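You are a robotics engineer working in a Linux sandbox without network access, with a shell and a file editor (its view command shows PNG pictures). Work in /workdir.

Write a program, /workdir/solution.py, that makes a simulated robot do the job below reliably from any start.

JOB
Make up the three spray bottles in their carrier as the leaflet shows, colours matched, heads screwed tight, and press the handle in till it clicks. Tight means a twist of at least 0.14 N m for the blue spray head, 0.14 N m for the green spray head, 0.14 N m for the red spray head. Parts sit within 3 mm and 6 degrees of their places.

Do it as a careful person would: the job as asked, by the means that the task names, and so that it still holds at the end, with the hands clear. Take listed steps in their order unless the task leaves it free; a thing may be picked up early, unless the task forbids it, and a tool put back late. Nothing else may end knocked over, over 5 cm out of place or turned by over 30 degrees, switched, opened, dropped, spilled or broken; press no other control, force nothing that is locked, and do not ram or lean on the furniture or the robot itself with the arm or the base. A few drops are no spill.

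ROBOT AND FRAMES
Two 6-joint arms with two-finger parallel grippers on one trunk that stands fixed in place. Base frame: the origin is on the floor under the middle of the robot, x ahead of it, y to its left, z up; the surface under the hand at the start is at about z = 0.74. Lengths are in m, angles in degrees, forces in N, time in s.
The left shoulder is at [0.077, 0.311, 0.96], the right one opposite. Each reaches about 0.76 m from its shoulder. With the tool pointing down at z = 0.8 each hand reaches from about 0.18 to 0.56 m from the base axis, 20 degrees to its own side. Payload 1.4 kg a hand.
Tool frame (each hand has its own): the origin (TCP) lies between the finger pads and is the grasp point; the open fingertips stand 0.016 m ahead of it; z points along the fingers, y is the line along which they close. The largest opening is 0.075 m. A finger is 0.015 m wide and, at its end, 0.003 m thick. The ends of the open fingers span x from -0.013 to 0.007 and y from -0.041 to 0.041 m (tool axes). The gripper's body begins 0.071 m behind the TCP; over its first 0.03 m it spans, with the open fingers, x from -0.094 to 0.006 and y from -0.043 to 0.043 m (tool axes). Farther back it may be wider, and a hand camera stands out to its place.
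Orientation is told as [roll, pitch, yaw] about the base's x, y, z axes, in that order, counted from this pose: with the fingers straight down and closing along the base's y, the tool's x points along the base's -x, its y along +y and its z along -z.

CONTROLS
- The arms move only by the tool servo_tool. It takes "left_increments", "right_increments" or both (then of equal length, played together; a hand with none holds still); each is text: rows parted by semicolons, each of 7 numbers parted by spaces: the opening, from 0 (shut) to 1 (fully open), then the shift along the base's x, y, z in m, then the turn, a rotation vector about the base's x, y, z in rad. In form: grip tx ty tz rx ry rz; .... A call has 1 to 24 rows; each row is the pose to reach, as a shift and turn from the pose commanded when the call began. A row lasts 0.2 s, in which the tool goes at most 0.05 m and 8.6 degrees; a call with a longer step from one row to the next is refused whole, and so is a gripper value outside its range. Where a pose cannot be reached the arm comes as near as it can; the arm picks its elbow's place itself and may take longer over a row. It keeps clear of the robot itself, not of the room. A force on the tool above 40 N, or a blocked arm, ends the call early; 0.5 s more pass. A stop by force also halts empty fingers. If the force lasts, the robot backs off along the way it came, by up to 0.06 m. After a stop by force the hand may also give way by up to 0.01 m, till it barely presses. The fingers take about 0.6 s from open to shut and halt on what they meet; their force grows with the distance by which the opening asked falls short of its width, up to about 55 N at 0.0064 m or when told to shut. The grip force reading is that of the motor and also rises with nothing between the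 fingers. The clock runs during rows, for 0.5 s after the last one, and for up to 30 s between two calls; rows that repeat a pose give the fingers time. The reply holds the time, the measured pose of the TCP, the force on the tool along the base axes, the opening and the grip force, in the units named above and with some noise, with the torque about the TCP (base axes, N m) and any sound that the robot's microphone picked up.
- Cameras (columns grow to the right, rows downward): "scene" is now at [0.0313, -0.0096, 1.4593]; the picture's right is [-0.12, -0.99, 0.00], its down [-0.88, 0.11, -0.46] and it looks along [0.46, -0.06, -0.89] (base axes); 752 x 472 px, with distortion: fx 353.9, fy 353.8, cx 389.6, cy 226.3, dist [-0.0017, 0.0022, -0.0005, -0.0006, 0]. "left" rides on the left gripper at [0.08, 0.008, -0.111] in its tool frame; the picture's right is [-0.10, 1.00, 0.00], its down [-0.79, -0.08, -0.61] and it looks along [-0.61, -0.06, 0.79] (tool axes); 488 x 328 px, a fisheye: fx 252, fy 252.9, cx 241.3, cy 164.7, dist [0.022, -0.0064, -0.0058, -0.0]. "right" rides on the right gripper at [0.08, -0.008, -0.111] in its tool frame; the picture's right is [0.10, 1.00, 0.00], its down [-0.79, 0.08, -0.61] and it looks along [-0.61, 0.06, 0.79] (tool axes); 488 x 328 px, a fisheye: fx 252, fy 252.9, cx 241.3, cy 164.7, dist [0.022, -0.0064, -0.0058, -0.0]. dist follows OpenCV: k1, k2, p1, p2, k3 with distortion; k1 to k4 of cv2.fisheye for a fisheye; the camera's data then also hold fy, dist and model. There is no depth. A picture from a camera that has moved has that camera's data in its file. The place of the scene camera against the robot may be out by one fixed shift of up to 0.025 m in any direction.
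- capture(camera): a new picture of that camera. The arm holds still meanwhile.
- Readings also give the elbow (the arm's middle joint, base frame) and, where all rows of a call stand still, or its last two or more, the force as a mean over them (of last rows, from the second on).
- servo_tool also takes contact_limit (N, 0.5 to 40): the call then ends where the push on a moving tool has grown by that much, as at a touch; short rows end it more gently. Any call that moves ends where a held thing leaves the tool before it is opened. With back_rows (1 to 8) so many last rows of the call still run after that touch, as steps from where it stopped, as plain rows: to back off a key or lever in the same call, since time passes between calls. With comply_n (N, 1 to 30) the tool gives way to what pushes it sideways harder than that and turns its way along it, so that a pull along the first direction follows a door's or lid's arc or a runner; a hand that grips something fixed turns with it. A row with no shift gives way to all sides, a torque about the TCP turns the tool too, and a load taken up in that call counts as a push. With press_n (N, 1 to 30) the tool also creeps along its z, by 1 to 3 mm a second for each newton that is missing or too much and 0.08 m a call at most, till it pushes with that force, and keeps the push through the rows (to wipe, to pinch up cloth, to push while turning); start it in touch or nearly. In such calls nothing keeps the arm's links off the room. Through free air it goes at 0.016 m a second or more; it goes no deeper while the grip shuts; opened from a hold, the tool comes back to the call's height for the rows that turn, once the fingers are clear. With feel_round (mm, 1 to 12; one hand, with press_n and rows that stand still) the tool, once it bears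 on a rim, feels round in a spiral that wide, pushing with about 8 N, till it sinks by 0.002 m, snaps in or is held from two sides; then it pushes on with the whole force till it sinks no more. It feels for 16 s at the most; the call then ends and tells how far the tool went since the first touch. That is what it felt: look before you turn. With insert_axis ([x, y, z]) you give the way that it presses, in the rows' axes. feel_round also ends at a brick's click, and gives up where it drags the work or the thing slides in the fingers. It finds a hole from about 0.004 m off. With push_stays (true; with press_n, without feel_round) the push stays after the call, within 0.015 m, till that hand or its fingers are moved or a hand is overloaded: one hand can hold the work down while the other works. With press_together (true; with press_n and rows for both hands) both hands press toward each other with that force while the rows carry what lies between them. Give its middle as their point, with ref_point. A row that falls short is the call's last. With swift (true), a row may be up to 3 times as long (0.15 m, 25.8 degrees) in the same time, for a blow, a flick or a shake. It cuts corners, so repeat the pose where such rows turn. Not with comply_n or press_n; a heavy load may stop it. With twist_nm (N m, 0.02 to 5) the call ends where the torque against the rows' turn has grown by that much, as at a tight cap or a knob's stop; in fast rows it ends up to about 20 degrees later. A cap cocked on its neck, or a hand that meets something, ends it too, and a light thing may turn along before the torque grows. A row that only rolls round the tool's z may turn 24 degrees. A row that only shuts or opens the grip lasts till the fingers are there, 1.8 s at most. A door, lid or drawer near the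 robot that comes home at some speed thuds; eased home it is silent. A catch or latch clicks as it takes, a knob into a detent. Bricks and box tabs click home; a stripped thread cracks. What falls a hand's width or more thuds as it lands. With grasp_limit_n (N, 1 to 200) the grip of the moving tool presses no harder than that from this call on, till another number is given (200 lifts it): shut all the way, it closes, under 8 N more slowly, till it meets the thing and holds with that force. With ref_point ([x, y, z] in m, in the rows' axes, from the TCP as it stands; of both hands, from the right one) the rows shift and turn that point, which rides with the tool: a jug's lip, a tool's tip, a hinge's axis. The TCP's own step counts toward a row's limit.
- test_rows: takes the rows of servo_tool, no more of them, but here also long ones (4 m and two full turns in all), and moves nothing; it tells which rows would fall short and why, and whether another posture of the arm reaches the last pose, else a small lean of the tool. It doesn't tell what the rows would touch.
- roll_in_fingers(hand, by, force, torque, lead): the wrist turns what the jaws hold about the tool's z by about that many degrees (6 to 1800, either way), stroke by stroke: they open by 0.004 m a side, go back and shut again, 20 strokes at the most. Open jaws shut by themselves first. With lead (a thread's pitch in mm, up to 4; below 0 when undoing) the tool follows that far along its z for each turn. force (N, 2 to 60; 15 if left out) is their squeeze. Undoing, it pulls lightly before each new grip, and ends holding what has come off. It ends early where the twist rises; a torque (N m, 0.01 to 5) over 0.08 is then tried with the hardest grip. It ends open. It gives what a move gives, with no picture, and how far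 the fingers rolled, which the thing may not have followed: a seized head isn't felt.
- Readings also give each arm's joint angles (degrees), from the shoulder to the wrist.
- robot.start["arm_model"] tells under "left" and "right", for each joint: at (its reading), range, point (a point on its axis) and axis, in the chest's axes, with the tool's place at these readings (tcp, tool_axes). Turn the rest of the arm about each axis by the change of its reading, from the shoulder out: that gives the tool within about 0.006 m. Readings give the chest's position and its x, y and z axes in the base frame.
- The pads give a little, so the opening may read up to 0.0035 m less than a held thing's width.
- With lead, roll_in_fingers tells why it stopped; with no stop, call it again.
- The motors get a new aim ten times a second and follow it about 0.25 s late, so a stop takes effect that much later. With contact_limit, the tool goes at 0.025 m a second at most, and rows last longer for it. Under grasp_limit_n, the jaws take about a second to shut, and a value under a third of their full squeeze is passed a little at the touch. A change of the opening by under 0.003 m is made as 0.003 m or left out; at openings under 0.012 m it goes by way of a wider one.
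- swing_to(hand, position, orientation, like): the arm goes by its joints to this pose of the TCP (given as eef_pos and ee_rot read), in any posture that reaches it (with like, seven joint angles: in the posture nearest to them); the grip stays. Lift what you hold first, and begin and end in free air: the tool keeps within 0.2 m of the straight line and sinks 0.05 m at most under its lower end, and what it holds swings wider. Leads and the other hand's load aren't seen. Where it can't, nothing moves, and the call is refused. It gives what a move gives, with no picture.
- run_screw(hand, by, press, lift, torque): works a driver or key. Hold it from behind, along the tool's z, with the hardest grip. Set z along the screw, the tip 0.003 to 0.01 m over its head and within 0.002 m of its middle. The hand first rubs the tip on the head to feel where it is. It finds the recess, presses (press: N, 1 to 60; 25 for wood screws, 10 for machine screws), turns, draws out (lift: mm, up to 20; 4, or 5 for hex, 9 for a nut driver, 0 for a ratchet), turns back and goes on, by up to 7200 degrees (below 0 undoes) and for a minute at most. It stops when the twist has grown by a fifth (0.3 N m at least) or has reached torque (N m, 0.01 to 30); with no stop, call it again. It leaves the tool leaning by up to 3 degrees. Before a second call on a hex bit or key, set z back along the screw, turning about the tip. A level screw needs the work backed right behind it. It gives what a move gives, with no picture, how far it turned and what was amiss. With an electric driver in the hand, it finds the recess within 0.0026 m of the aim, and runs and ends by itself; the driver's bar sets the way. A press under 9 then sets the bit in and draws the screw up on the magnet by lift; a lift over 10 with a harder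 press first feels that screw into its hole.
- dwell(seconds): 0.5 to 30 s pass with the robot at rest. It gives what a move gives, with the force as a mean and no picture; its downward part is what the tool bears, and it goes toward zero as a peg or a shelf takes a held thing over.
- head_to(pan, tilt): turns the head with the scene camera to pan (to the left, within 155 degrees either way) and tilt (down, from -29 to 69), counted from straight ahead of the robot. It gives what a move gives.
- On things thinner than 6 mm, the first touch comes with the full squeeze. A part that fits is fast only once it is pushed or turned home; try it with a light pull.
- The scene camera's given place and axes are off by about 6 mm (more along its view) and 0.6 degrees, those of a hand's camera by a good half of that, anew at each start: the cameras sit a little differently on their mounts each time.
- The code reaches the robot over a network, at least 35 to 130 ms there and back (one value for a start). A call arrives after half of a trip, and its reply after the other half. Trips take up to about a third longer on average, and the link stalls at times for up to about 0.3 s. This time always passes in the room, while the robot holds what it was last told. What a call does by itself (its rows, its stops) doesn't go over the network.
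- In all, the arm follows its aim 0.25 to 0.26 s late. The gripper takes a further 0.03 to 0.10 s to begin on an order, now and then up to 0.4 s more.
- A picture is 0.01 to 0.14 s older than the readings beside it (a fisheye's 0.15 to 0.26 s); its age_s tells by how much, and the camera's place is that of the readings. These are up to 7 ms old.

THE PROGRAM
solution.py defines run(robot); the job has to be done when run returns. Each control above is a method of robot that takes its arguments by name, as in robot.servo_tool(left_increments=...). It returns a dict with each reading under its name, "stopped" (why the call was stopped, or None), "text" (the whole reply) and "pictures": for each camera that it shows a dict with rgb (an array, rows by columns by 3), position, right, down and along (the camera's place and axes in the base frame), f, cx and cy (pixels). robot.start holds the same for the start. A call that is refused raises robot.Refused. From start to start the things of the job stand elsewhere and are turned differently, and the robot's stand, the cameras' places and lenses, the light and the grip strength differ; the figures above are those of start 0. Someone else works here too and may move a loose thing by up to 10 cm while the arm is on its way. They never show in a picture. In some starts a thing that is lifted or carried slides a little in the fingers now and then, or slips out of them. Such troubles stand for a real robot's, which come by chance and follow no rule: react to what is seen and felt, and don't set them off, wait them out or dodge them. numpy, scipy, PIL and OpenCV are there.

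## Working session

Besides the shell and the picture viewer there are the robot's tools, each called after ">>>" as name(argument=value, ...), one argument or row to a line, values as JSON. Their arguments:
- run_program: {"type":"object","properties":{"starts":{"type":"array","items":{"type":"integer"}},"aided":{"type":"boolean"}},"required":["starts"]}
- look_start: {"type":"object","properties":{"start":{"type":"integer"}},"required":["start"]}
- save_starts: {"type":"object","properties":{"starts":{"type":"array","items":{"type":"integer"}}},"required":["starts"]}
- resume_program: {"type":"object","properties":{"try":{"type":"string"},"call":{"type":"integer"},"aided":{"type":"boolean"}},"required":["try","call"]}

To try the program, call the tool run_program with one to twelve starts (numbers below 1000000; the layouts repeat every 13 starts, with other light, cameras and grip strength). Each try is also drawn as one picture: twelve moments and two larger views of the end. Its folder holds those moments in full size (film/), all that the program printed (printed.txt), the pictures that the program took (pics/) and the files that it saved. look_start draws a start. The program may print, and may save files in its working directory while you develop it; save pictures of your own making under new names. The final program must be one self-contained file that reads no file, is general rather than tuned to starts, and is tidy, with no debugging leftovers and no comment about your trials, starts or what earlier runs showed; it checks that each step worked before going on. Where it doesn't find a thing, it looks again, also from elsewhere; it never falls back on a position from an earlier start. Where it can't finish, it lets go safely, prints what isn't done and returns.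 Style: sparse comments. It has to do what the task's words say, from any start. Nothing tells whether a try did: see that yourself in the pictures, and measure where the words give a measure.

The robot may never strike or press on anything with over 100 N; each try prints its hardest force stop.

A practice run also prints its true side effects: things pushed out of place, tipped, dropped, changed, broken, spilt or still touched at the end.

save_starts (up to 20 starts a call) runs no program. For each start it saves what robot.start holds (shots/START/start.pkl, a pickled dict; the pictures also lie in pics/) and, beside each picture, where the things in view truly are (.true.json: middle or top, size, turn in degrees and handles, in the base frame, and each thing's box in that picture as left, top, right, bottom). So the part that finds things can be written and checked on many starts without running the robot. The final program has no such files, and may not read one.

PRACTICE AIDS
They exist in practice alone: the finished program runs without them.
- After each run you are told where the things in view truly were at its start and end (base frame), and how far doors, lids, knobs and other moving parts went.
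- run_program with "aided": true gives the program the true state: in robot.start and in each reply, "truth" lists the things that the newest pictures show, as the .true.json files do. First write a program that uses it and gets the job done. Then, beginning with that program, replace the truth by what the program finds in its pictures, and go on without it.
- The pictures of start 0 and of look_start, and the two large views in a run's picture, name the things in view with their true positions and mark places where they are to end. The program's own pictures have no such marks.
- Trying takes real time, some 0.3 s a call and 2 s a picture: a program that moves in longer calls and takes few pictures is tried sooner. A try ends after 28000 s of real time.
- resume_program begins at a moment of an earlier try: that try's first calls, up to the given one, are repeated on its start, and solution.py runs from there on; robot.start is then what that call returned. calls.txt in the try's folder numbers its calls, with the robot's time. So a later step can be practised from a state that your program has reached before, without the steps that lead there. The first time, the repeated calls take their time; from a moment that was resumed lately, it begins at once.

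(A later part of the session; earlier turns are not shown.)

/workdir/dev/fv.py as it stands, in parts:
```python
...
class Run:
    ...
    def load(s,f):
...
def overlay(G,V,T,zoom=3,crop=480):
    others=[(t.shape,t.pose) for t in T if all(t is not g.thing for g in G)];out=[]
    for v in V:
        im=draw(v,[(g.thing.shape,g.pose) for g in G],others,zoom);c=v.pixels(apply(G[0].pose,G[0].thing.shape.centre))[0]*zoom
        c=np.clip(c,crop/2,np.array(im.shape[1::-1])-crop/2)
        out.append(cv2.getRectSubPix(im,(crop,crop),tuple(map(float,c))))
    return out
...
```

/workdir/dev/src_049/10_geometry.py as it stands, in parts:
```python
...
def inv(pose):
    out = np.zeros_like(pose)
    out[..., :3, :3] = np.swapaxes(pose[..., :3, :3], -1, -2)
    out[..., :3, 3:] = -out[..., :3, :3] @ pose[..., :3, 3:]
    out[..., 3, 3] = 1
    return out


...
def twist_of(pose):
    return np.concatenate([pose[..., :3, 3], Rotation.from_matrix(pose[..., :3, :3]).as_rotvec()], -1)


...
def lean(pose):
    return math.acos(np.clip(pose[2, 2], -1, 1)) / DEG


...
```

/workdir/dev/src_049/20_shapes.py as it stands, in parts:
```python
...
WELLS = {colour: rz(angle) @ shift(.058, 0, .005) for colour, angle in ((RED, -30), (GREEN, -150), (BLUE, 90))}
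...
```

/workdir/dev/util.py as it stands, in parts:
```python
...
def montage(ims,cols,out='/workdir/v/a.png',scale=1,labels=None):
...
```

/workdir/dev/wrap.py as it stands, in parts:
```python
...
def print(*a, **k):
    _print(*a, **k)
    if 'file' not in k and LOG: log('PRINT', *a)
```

```bash
cd /workdir/dev; export OMP_NUM_THREADS=1; Z=3 python fv.py 049_start64 395 402; sed -n 1,75p ../runs/049_start64/log.txt | cut -c1-200
```

```text
   5    9.2  fit first_look carrier 0.93/259 [-1.3 -0.4 -0.3  0.  -0.  -0.1]
   5    9.2  fit find_bench label feeder 0.95/125 [ 28.7 -10.3  -0.    0.   -0.    0.2]
  66  117.4  fit align_scene carrier 0.93/259 [-1.6 -0.3 -0.4  0.  -0.  -0.1]
  66  117.4  fit find_bench label feeder 0.95/125 [ 28.9 -10.1  -0.    0.   -0.    0.2]
  66  117.4  fit refine_bench bench 0.46/3425 [ 4.9 -2.2  0.4  0.  -0.  -0.1]
  66  117.4  ===== advance blue bottle carrier
  66  117.4  refresh
  67  117.4  locate blue bottle
  69  127.5   look L [-16.   3.  15.]
  71  131.1   look L [ -4. -11.  18.]
  71  131.1    fit sight blue bottle 0.56/351 [-3.8 -2.1 -0.1  0.3 -0.4 -3.6]
  71  131.1    fit sight blue bottle 0.55/352 [ 1.5 -0.4 -0.6  0.1  0.5 -1.7]
  71  131.1    fit sight blue bottle 0.19/162 [ 4.2 -2.2 -4.8 -0.   0.   0.5]
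  71  131.1    fit sight blue bottle 0.16/299 [  8.5 -12.2   4.7   0.6  -0.5  -2.1]
  71  131.1    fit sight blue bottle 0.28/266 [11.  14.1 -2.3 -0.1  0.  -3.2]
  71  131.1   sight 0.56/351 at [511.1 137.4 815.5] lean 0
  71  131.1   fit locate red bottle 0.21/40 [-3.5  0.  -0.8 -0.3  0.2  0.4]
  71  131.1   fit locate green bottle 0.70/270 [-4.4  9.1  0.3  0.5  0.1 -4.4]
  71  131.1   fit locate blue ring 0.95/207 [-4.  -2.  -0.9  0.6  0.1  0. ]
  71  131.1   fit locate dip tube 1 0.79/126 [-0.6  1.  -1.1  0.6 -1.2  0. ]
  71  131.1   fit locate dip tube 2 0.79/94 [ 0.8  2.3 -1.2  1.4 -2.3  2. ]
  71  131.1   fit locate dip tube 3 0.67/65 [-1.4  1.4  0.4  0.5 -0.9 -0.1]
  71  131.1  pick (0.642,L,469) w25 t70{}
  71  131.1  pick L blue bottle 469 ()
  73  153.6    fit confirm blue bottle 0.55/453 [ 0.2  0.8 -0.5  0.2 -0.1  0.2]
  74  156.8    slide L miss [ 1.4  0.   0.7  0.1  0.1 -0.3] F [-1.1  0.4  0.7] CL
  75  158.0    slide L miss [-0.4  0.4 -0.9 -0.1 -0.3  0.1] F [0.6 0.1 0.6] 
  76  160.2    set_jaws (L,0,25) open 24.7
  76  160.2   close_in (L,blue bottle) w25 t70 open 24.7
  77  162.7   slide L miss [-0.2 -0.2 -0.2  0.1  0.2 -0.1] F [ 0.1  0.1 -1.1]  part [-0.6 -0.1 -0.2]
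  78  162.7   fit measure_hold blue bottle 0.69/98 [ 2.4  0.3  0.   0.2 -0.1 -0.1]
  78  162.7  ===== advance blue bottle carrier
  78  162.7  insert L carrier
  81  170.6   look R [-19. -17.  14.]
  83  175.0   look R [ -7. -27.   7.]
  84  175.0   fit measure_hold blue bottle 0.69/343 [-0.4  0.3 -0.1  0.2  0.4 -0.4] | carrier 0.72/645 [ 0.2 -0.7 -0.2 -0.1 -0.   0.3]
  85  176.9   slide L miss [-1.4 -0.3 -0.7  0.2  0.4 -0.3] F [ 0.1 -0.2  0.2]  part [-2.4  0.1 -0.7]
  86  178.0   slide L miss [ 0.8  1.7 -1.2  0.  -0.2  0.4] F [ 1.2 -0.7 -0.7]  part [ 1.2  1.8 -1.2]
  87  179.2   slide L miss [ 1.2 -0.3  1.6 -0.2  0.1  0. ] F [-1.1  0.6 -0.7]  part [ 0.9 -0.6  1.6]
  88  180.4   slide L miss [-0.4 -0.1 -1.3  0.1  0.1 -0. ] F [ 1.3 -1.3 -0.5]  part [-0.6  0.1 -1.4]
  89  181.5   slide L miss [-0.7  0.1 -1.4  0.   0.  -0. ] F [ 1.5 -1.5 -0.8]  part [-0.7  0.2 -1.5]
  90  183.3   slide L miss [ 0.2 -0.9  4.4  0.  -0.3 -0. ] F [-1.1  0.8  2.1] CL part [ 0.9 -0.9  4.4]
  91  184.4   slide L miss [-0.6  0.4 -4.7  0.   0.3  0.1] F [ 0.1 -0.3 -1.2]  part [-1.1  0.4 -4.7]
  92  185.6   slide L miss [ 0.2 -0.2  2.2 -0.1 -0.4 -0.2] F [-1.3  0.6 -0.2]  part [ 1.1 -0.4  2.2]
  93  186.8   slide L miss [ 0.5  0.9 -0.4  0.1  0.   0.2] F [-0.9  0.7  0.1]  part [ 0.4  1.2 -0.4]
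  94  187.9   slide L miss [ 0.   0.7 -1.3  0.   0.3  0.1] F [ 0.4 -0.1  0. ]  part [-0.6  0.8 -1.3]
  95  189.1   slide L miss [ 0.1 -0.   0.7 -0.1 -0.2  0. ] F [-0.1  0.4 -0.4]  part [ 0.4 -0.3  0.7]
  96  190.2   slide L miss [-0.4 -0.2 -0.3  0.  -0.  -0.1] F [ 1.6 -1.  -0.7]  part [-0.3 -0.2 -0.3]
  97  192.0   slide L miss [ 1.3 -2.1  4.9 -0.3 -0.7 -0.2] F [-1.5  1.   2.7] CL part [ 2.8 -2.8  5. ]
  98  193.1   slide L miss [-0.2  1.4 -5.5  0.6  0.8  0.1] F [ 0.3  0.1 -1.4]  part [-1.9  2.7 -5.6]
  99  194.3   slide L miss [-0.9  0.2 -0.2  0.1  0.   0.1] F [ 1.6 -1.1 -0.6]  part [-1.   0.3 -0.2]
 100  195.4   slide L miss [ 0.4 -1.   1.1 -0.1  0.1 -0.4] F [-1.9  1.3  0.1]  part [ 0.1 -1.3  1.1]
 101  196.6   slide L miss [ 0.   0.6 -0.7 -0.  -0.   0. ] F [ 1.3 -1.1 -0.4]  part [ 0.1  0.5 -0.7]
 102  197.7   slide L miss [ 0.3  0.5 -0.1  0.1 -0.1  0.2] F [ 1.1 -0.9 -0.7]  part [ 0.4  0.7 -0.1]
 103  198.9   slide L miss [-0.2 -0.2  0.   0.   0.  -0.1] F [ 0.5 -0.3 -1.2]  part [-0.2 -0.1  0. ]
 104  200.7   slide L miss [ 1.6 -1.2  5.9 -0.8 -0.7  0.3] F [-0.9  0.8  2.4] CL part [ 3.2 -3.   6. ]
 105  201.8   slide L miss [-1.9  0.4 -5.1  0.4  0.5 -0.1] F [-0.  -0.2 -1.4]  part [-3.   1.2 -5.2]
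 106  203.0   slide L miss [ 1.2  0.3  1.6  0.  -0.1 -0. ] F [-0.8  1.2  0. ]  part [1.4 0.4 1.6]
 107  204.2   slide L miss [-0.9  1.  -2.4  0.3  0.4 -0. ] F [ 0.8 -0.6 -0.2]  part [-1.7  1.5 -2.4]
 108  205.3   slide L miss [-0.9  1.  -1.2  0.2  0.3  0.1] F [ 1.9 -1.2 -0.6]  part [-1.5  1.4 -1.2]
 109  206.5   slide L miss [-0.4 -1.   2.1 -0.3 -0.4 -0.1] F [-1.8  1.8 -0.5]  part [ 0.3 -1.6  2.1]
 110  207.6   slide L miss [ 0.5 -1.7  2.  -0.3 -0.1 -0.1] F [-0.8  0.1 -0.4]  part [ 0.7 -2.2  2. ]
 111  209.4   slide L miss [ 3.3 -0.   4.5 -0.5 -1.1  0.1] F [0.1 0.1 1.2] CL part [ 5.6 -1.   4.6]
 112  210.6   slide L miss [-1.3  0.1 -5.4  0.2  0.4  0. ] F [ 0.5 -0.  -1.2]  part [-2.2  0.5 -5.4]
 113  212.2   slide L miss [-2.4  0.2 -3.1  0.6  0.7  0. ] F [-0.2 -0.1 -1.2]  part [-3.9  1.5 -3.2]
 114  213.3   slide L miss [-0.5  0.8  0.2  0.1  0.3 -0.3] F [ 1.2 -1.1 -0.8]  part [-1.2  1.1  0.1]
 114  213.3  PRINT Trying again: the blue bottle does not go in.
 114  213.3  ===== recover
 114  213.3  recover
 116  214.4   refresh
 119  222.2  ===== advance blue bottle carrier
 119  222.2  insert L carrier
 121  227.3   slide L miss [ 1.2  0.1  0.6 -0.1 -0.2  0. ] F [-1.7  1.1 -0.3]  part [ 1.5 -0.2  0.6]
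 123  231.3   look R [-19. -17.  14.]
 125  235.7   look R [ -7. -27.   7.]
```

View /workdir/v/a.png

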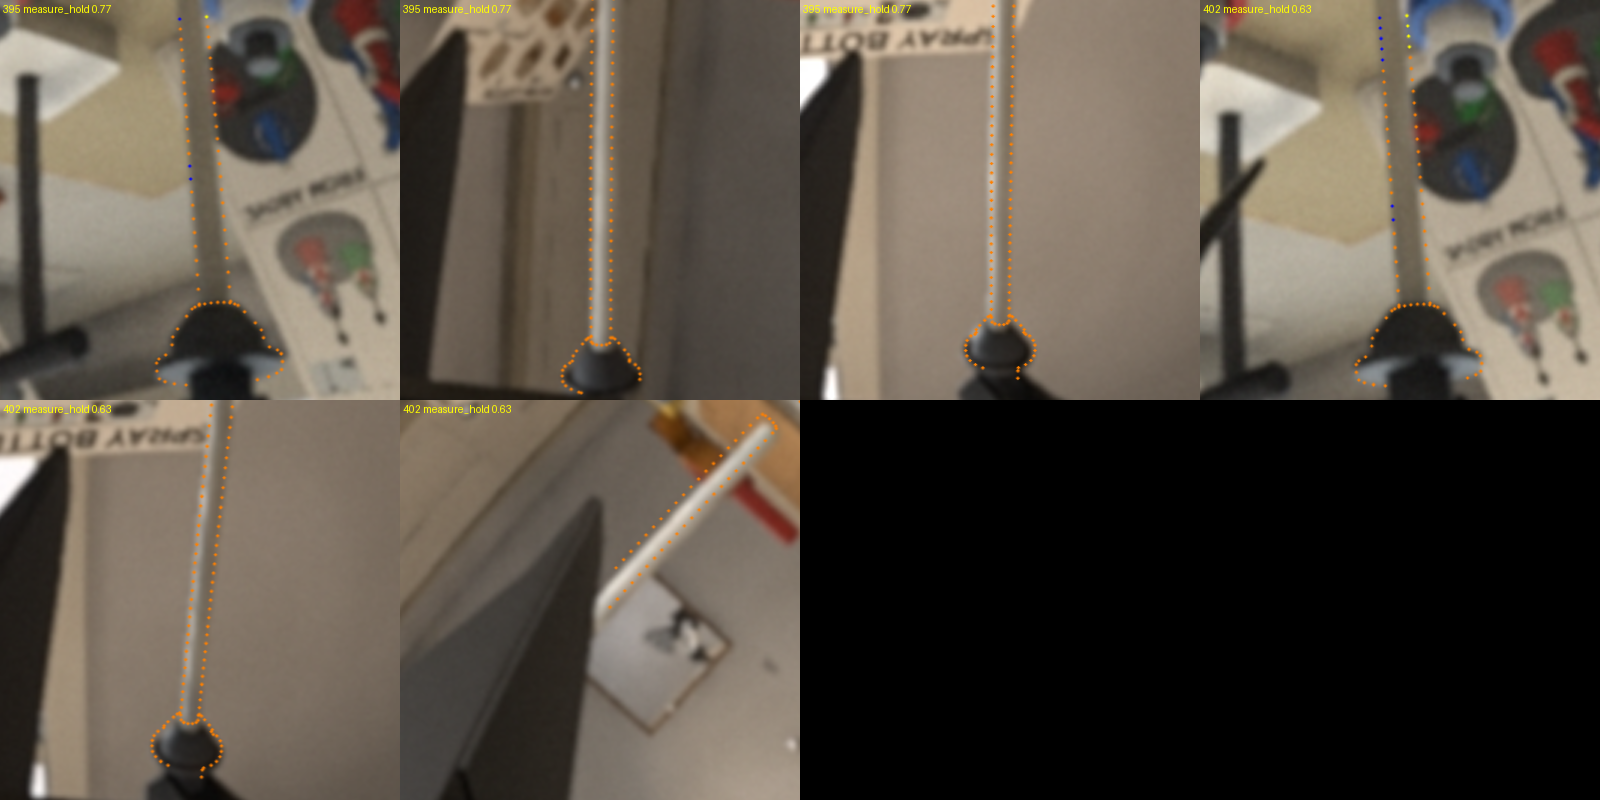

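```bash
cd /workdir/dev; export OMP_NUM_THREADS=1; cat dv.py | head -60; cat > /tmp/a.py <<'E'
from fv import *
R=Run(sys.argv[1]);ims=[];lab=[]
for a in sys.argv[2:]:
    n,_,k=a.partition(':');c=[f for f in R.F if f['n']==int(n)]
    f=c[int(k)] if k else max([x for x in c if x['guesses'][0][0]==c[0]['guesses'][0][0]],key=lambda f:f['guesses'][0][5])
    G,V,T=R.load(f)
    o=overlay(G[::-1],V,T,zoom=2.5,crop=560);ims+=o;lab+=[a]*len(o)
montage(ims,3,labels=lab)
E
cp /tmp/a.py fv2.py; python fv2.py 049_start64 395 402
```

```text
import sys,time,pickle,json;sys.path.insert(0,'/workdir/dev')
from sol import *
from util import montage,shots
np.set_printoptions(precision=3,suppress=True,linewidth=170)
def tpose(t):
    n=t['name'];c=np.array(t['centre']);h=t['size'][2]/2
    if 'carrier' in n: return shift(*c)@rz(t['yaw'])@shift(z=-.02)
    if t['tilt']<2 and 'head' in n: return shift(*c)@rz(t['yaw']+180)@shift(-.009,0,-h)
    if t['tilt']<2: return shift(*c)@rz(t['yaw'])@shift(z=-h)
    return None
def draw(view,items,others=(),zoom=2,crop=None,edges=False):
    im=cv2.resize(view.rgb,None,fx=zoom,fy=zoom,interpolation=cv2.INTER_CUBIC);P=[]
    for shape,pose in items:
        o=Outline(view,shape,pose,[x for x in list(items)+list(others) if x[1] is not pose]);P+=list(o.pixels)
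        for p,c in zip(o.pixels,o.channel): cv2.circle(im,tuple(((p+.5)*zoom*8-4).astype(int).tolist()),8,[(0,255,255),(255,0,255),(255,255,0),(255,128,0),(0,0,255)][c],-1,cv2.LINE_AA,3)
    if crop and len(P):
        c=((np.min(P,0)+np.max(P,0))/2*zoom).astype(int);im=cv2.getRectSubPix(im,(crop,crop),tuple(map(float,c)))
    return im
def calls(run):
    f=open(f'/workdir/runs/{run}/calls.pkl','rb');st=pickle.load(f);L=[]
    while True:
        try: L.append(pickle.load(f))
        except Exception: return st,L
def pic(p): return {**p,'rgb':cv2.imdecode(p['rgb'],1)}
def odd(r): return {k:v for k,v in r.items() if v and not k.startswith(('left_','right_','chest','head pan')) and k not in('t','truth','pictures') and 'allow' not in k}
def rows(k): return [(h,np.array([[float(x) for x in r.split()] for r in k[h+'_increments'].split(';')])) for h in('left','right') if h+'_increments' in k][0]
```

View /workdir/v/a.png

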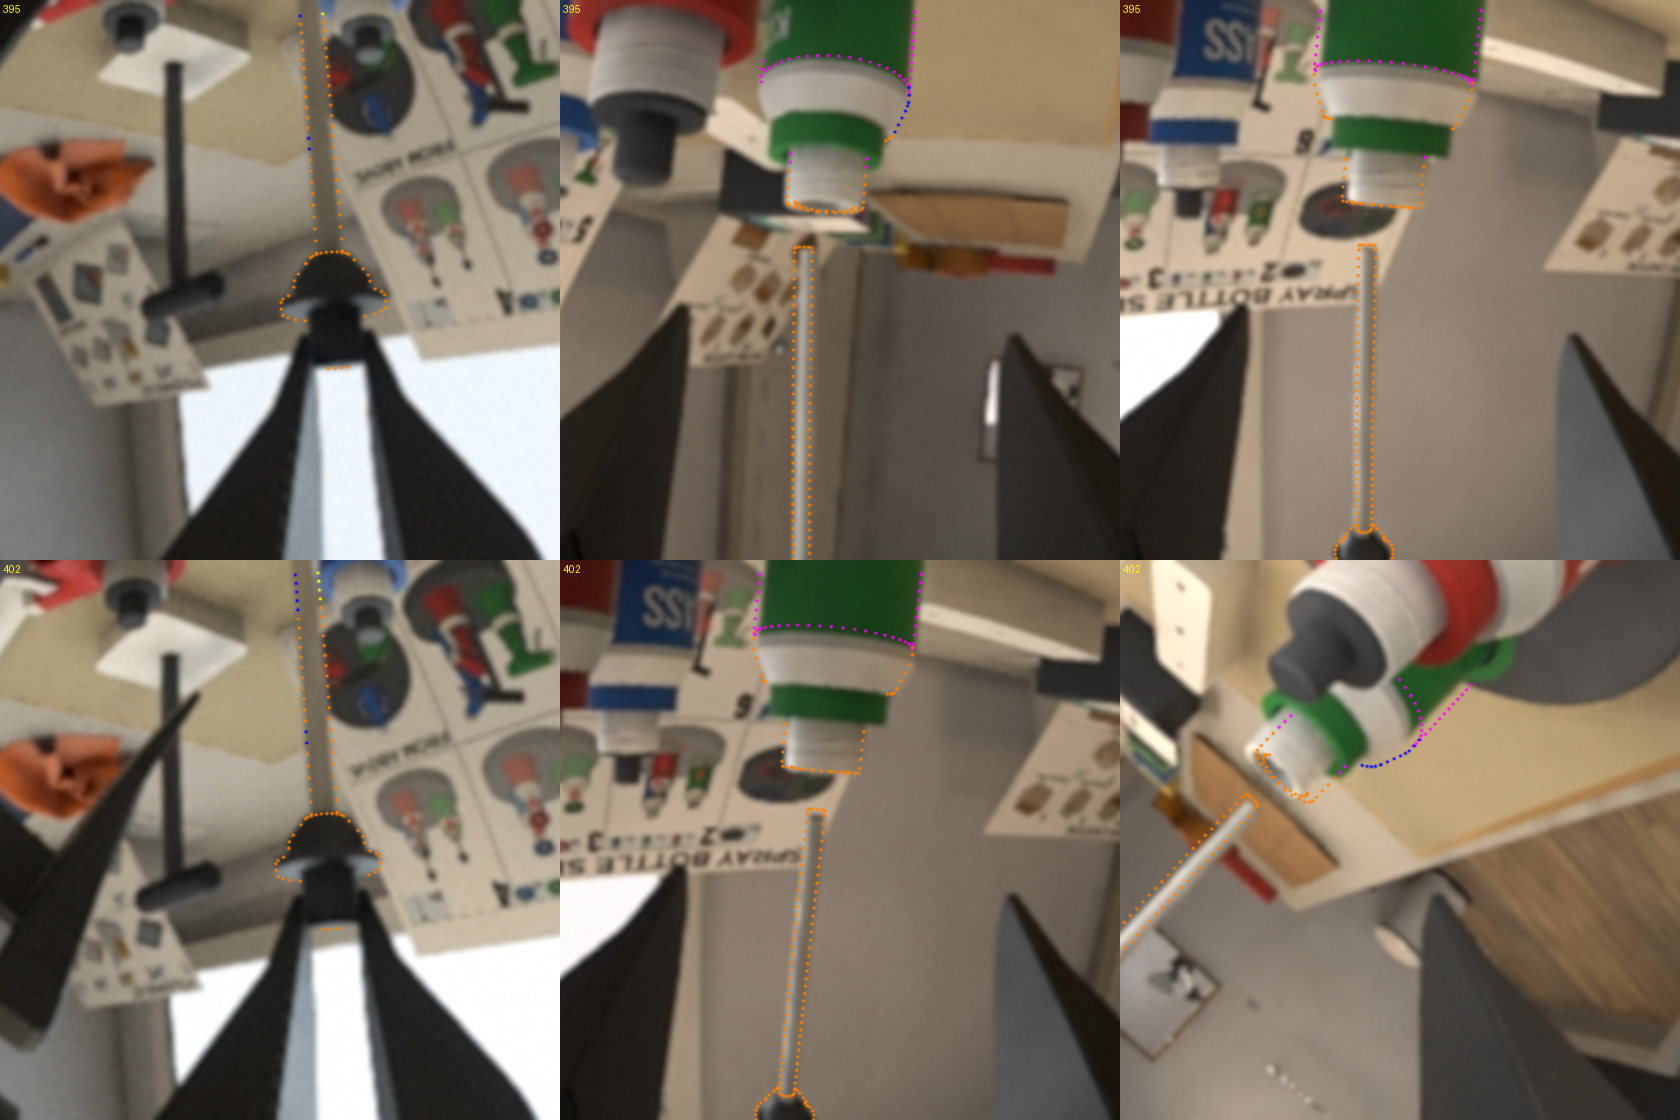

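```bash
cd /workdir/dev; export OMP_NUM_THREADS=1; python fv2.py 049_start64 450 457; cat > /tmp/b.py <<'E'
from fv import *
R=Run(sys.argv[1]);name=sys.argv[2]
last=None
for f in R.F:
    g=[x for x in f['guesses'] if x[0]==name]
    p=f['things'].get(name)
    if p is not None and (last is None or abs(p-last).max()>1e-4):
        c=f['things']['carrier'];print(f['n'],f['who'],(p[:3,3]*1e3).round(1),'lean %.1f'%lean(p),'rel', (twist_of(inv(c@WELLS[name.split()[0]])@p)[:3]*1e3).round(1),'carrier',(c[:3,3]*1e3).round(1));last=p
    if f['n']>int(sys.argv[3]): break
E
cp /tmp/b.py tr.py; python tr.py 049_start64 "green bottle" 900
```

```text
Traceback (most recent call last):
  File "/workdir/dev/tr.py", line 8, in <module>
    c=f['things']['carrier'];print(f['n'],f['who'],(p[:3,3]*1e3).round(1),'lean %.1f'%lean(p),'rel', (twist_of(inv(c@WELLS[name.split()[0]])@p)[:3]*1e3).round(1),'carrier',(c[:3,3]*1e3).round(1));last=p
                                                                                                                     ~~~~~^^^^^^^^^^^^^^^^^
KeyError: 'green'
```

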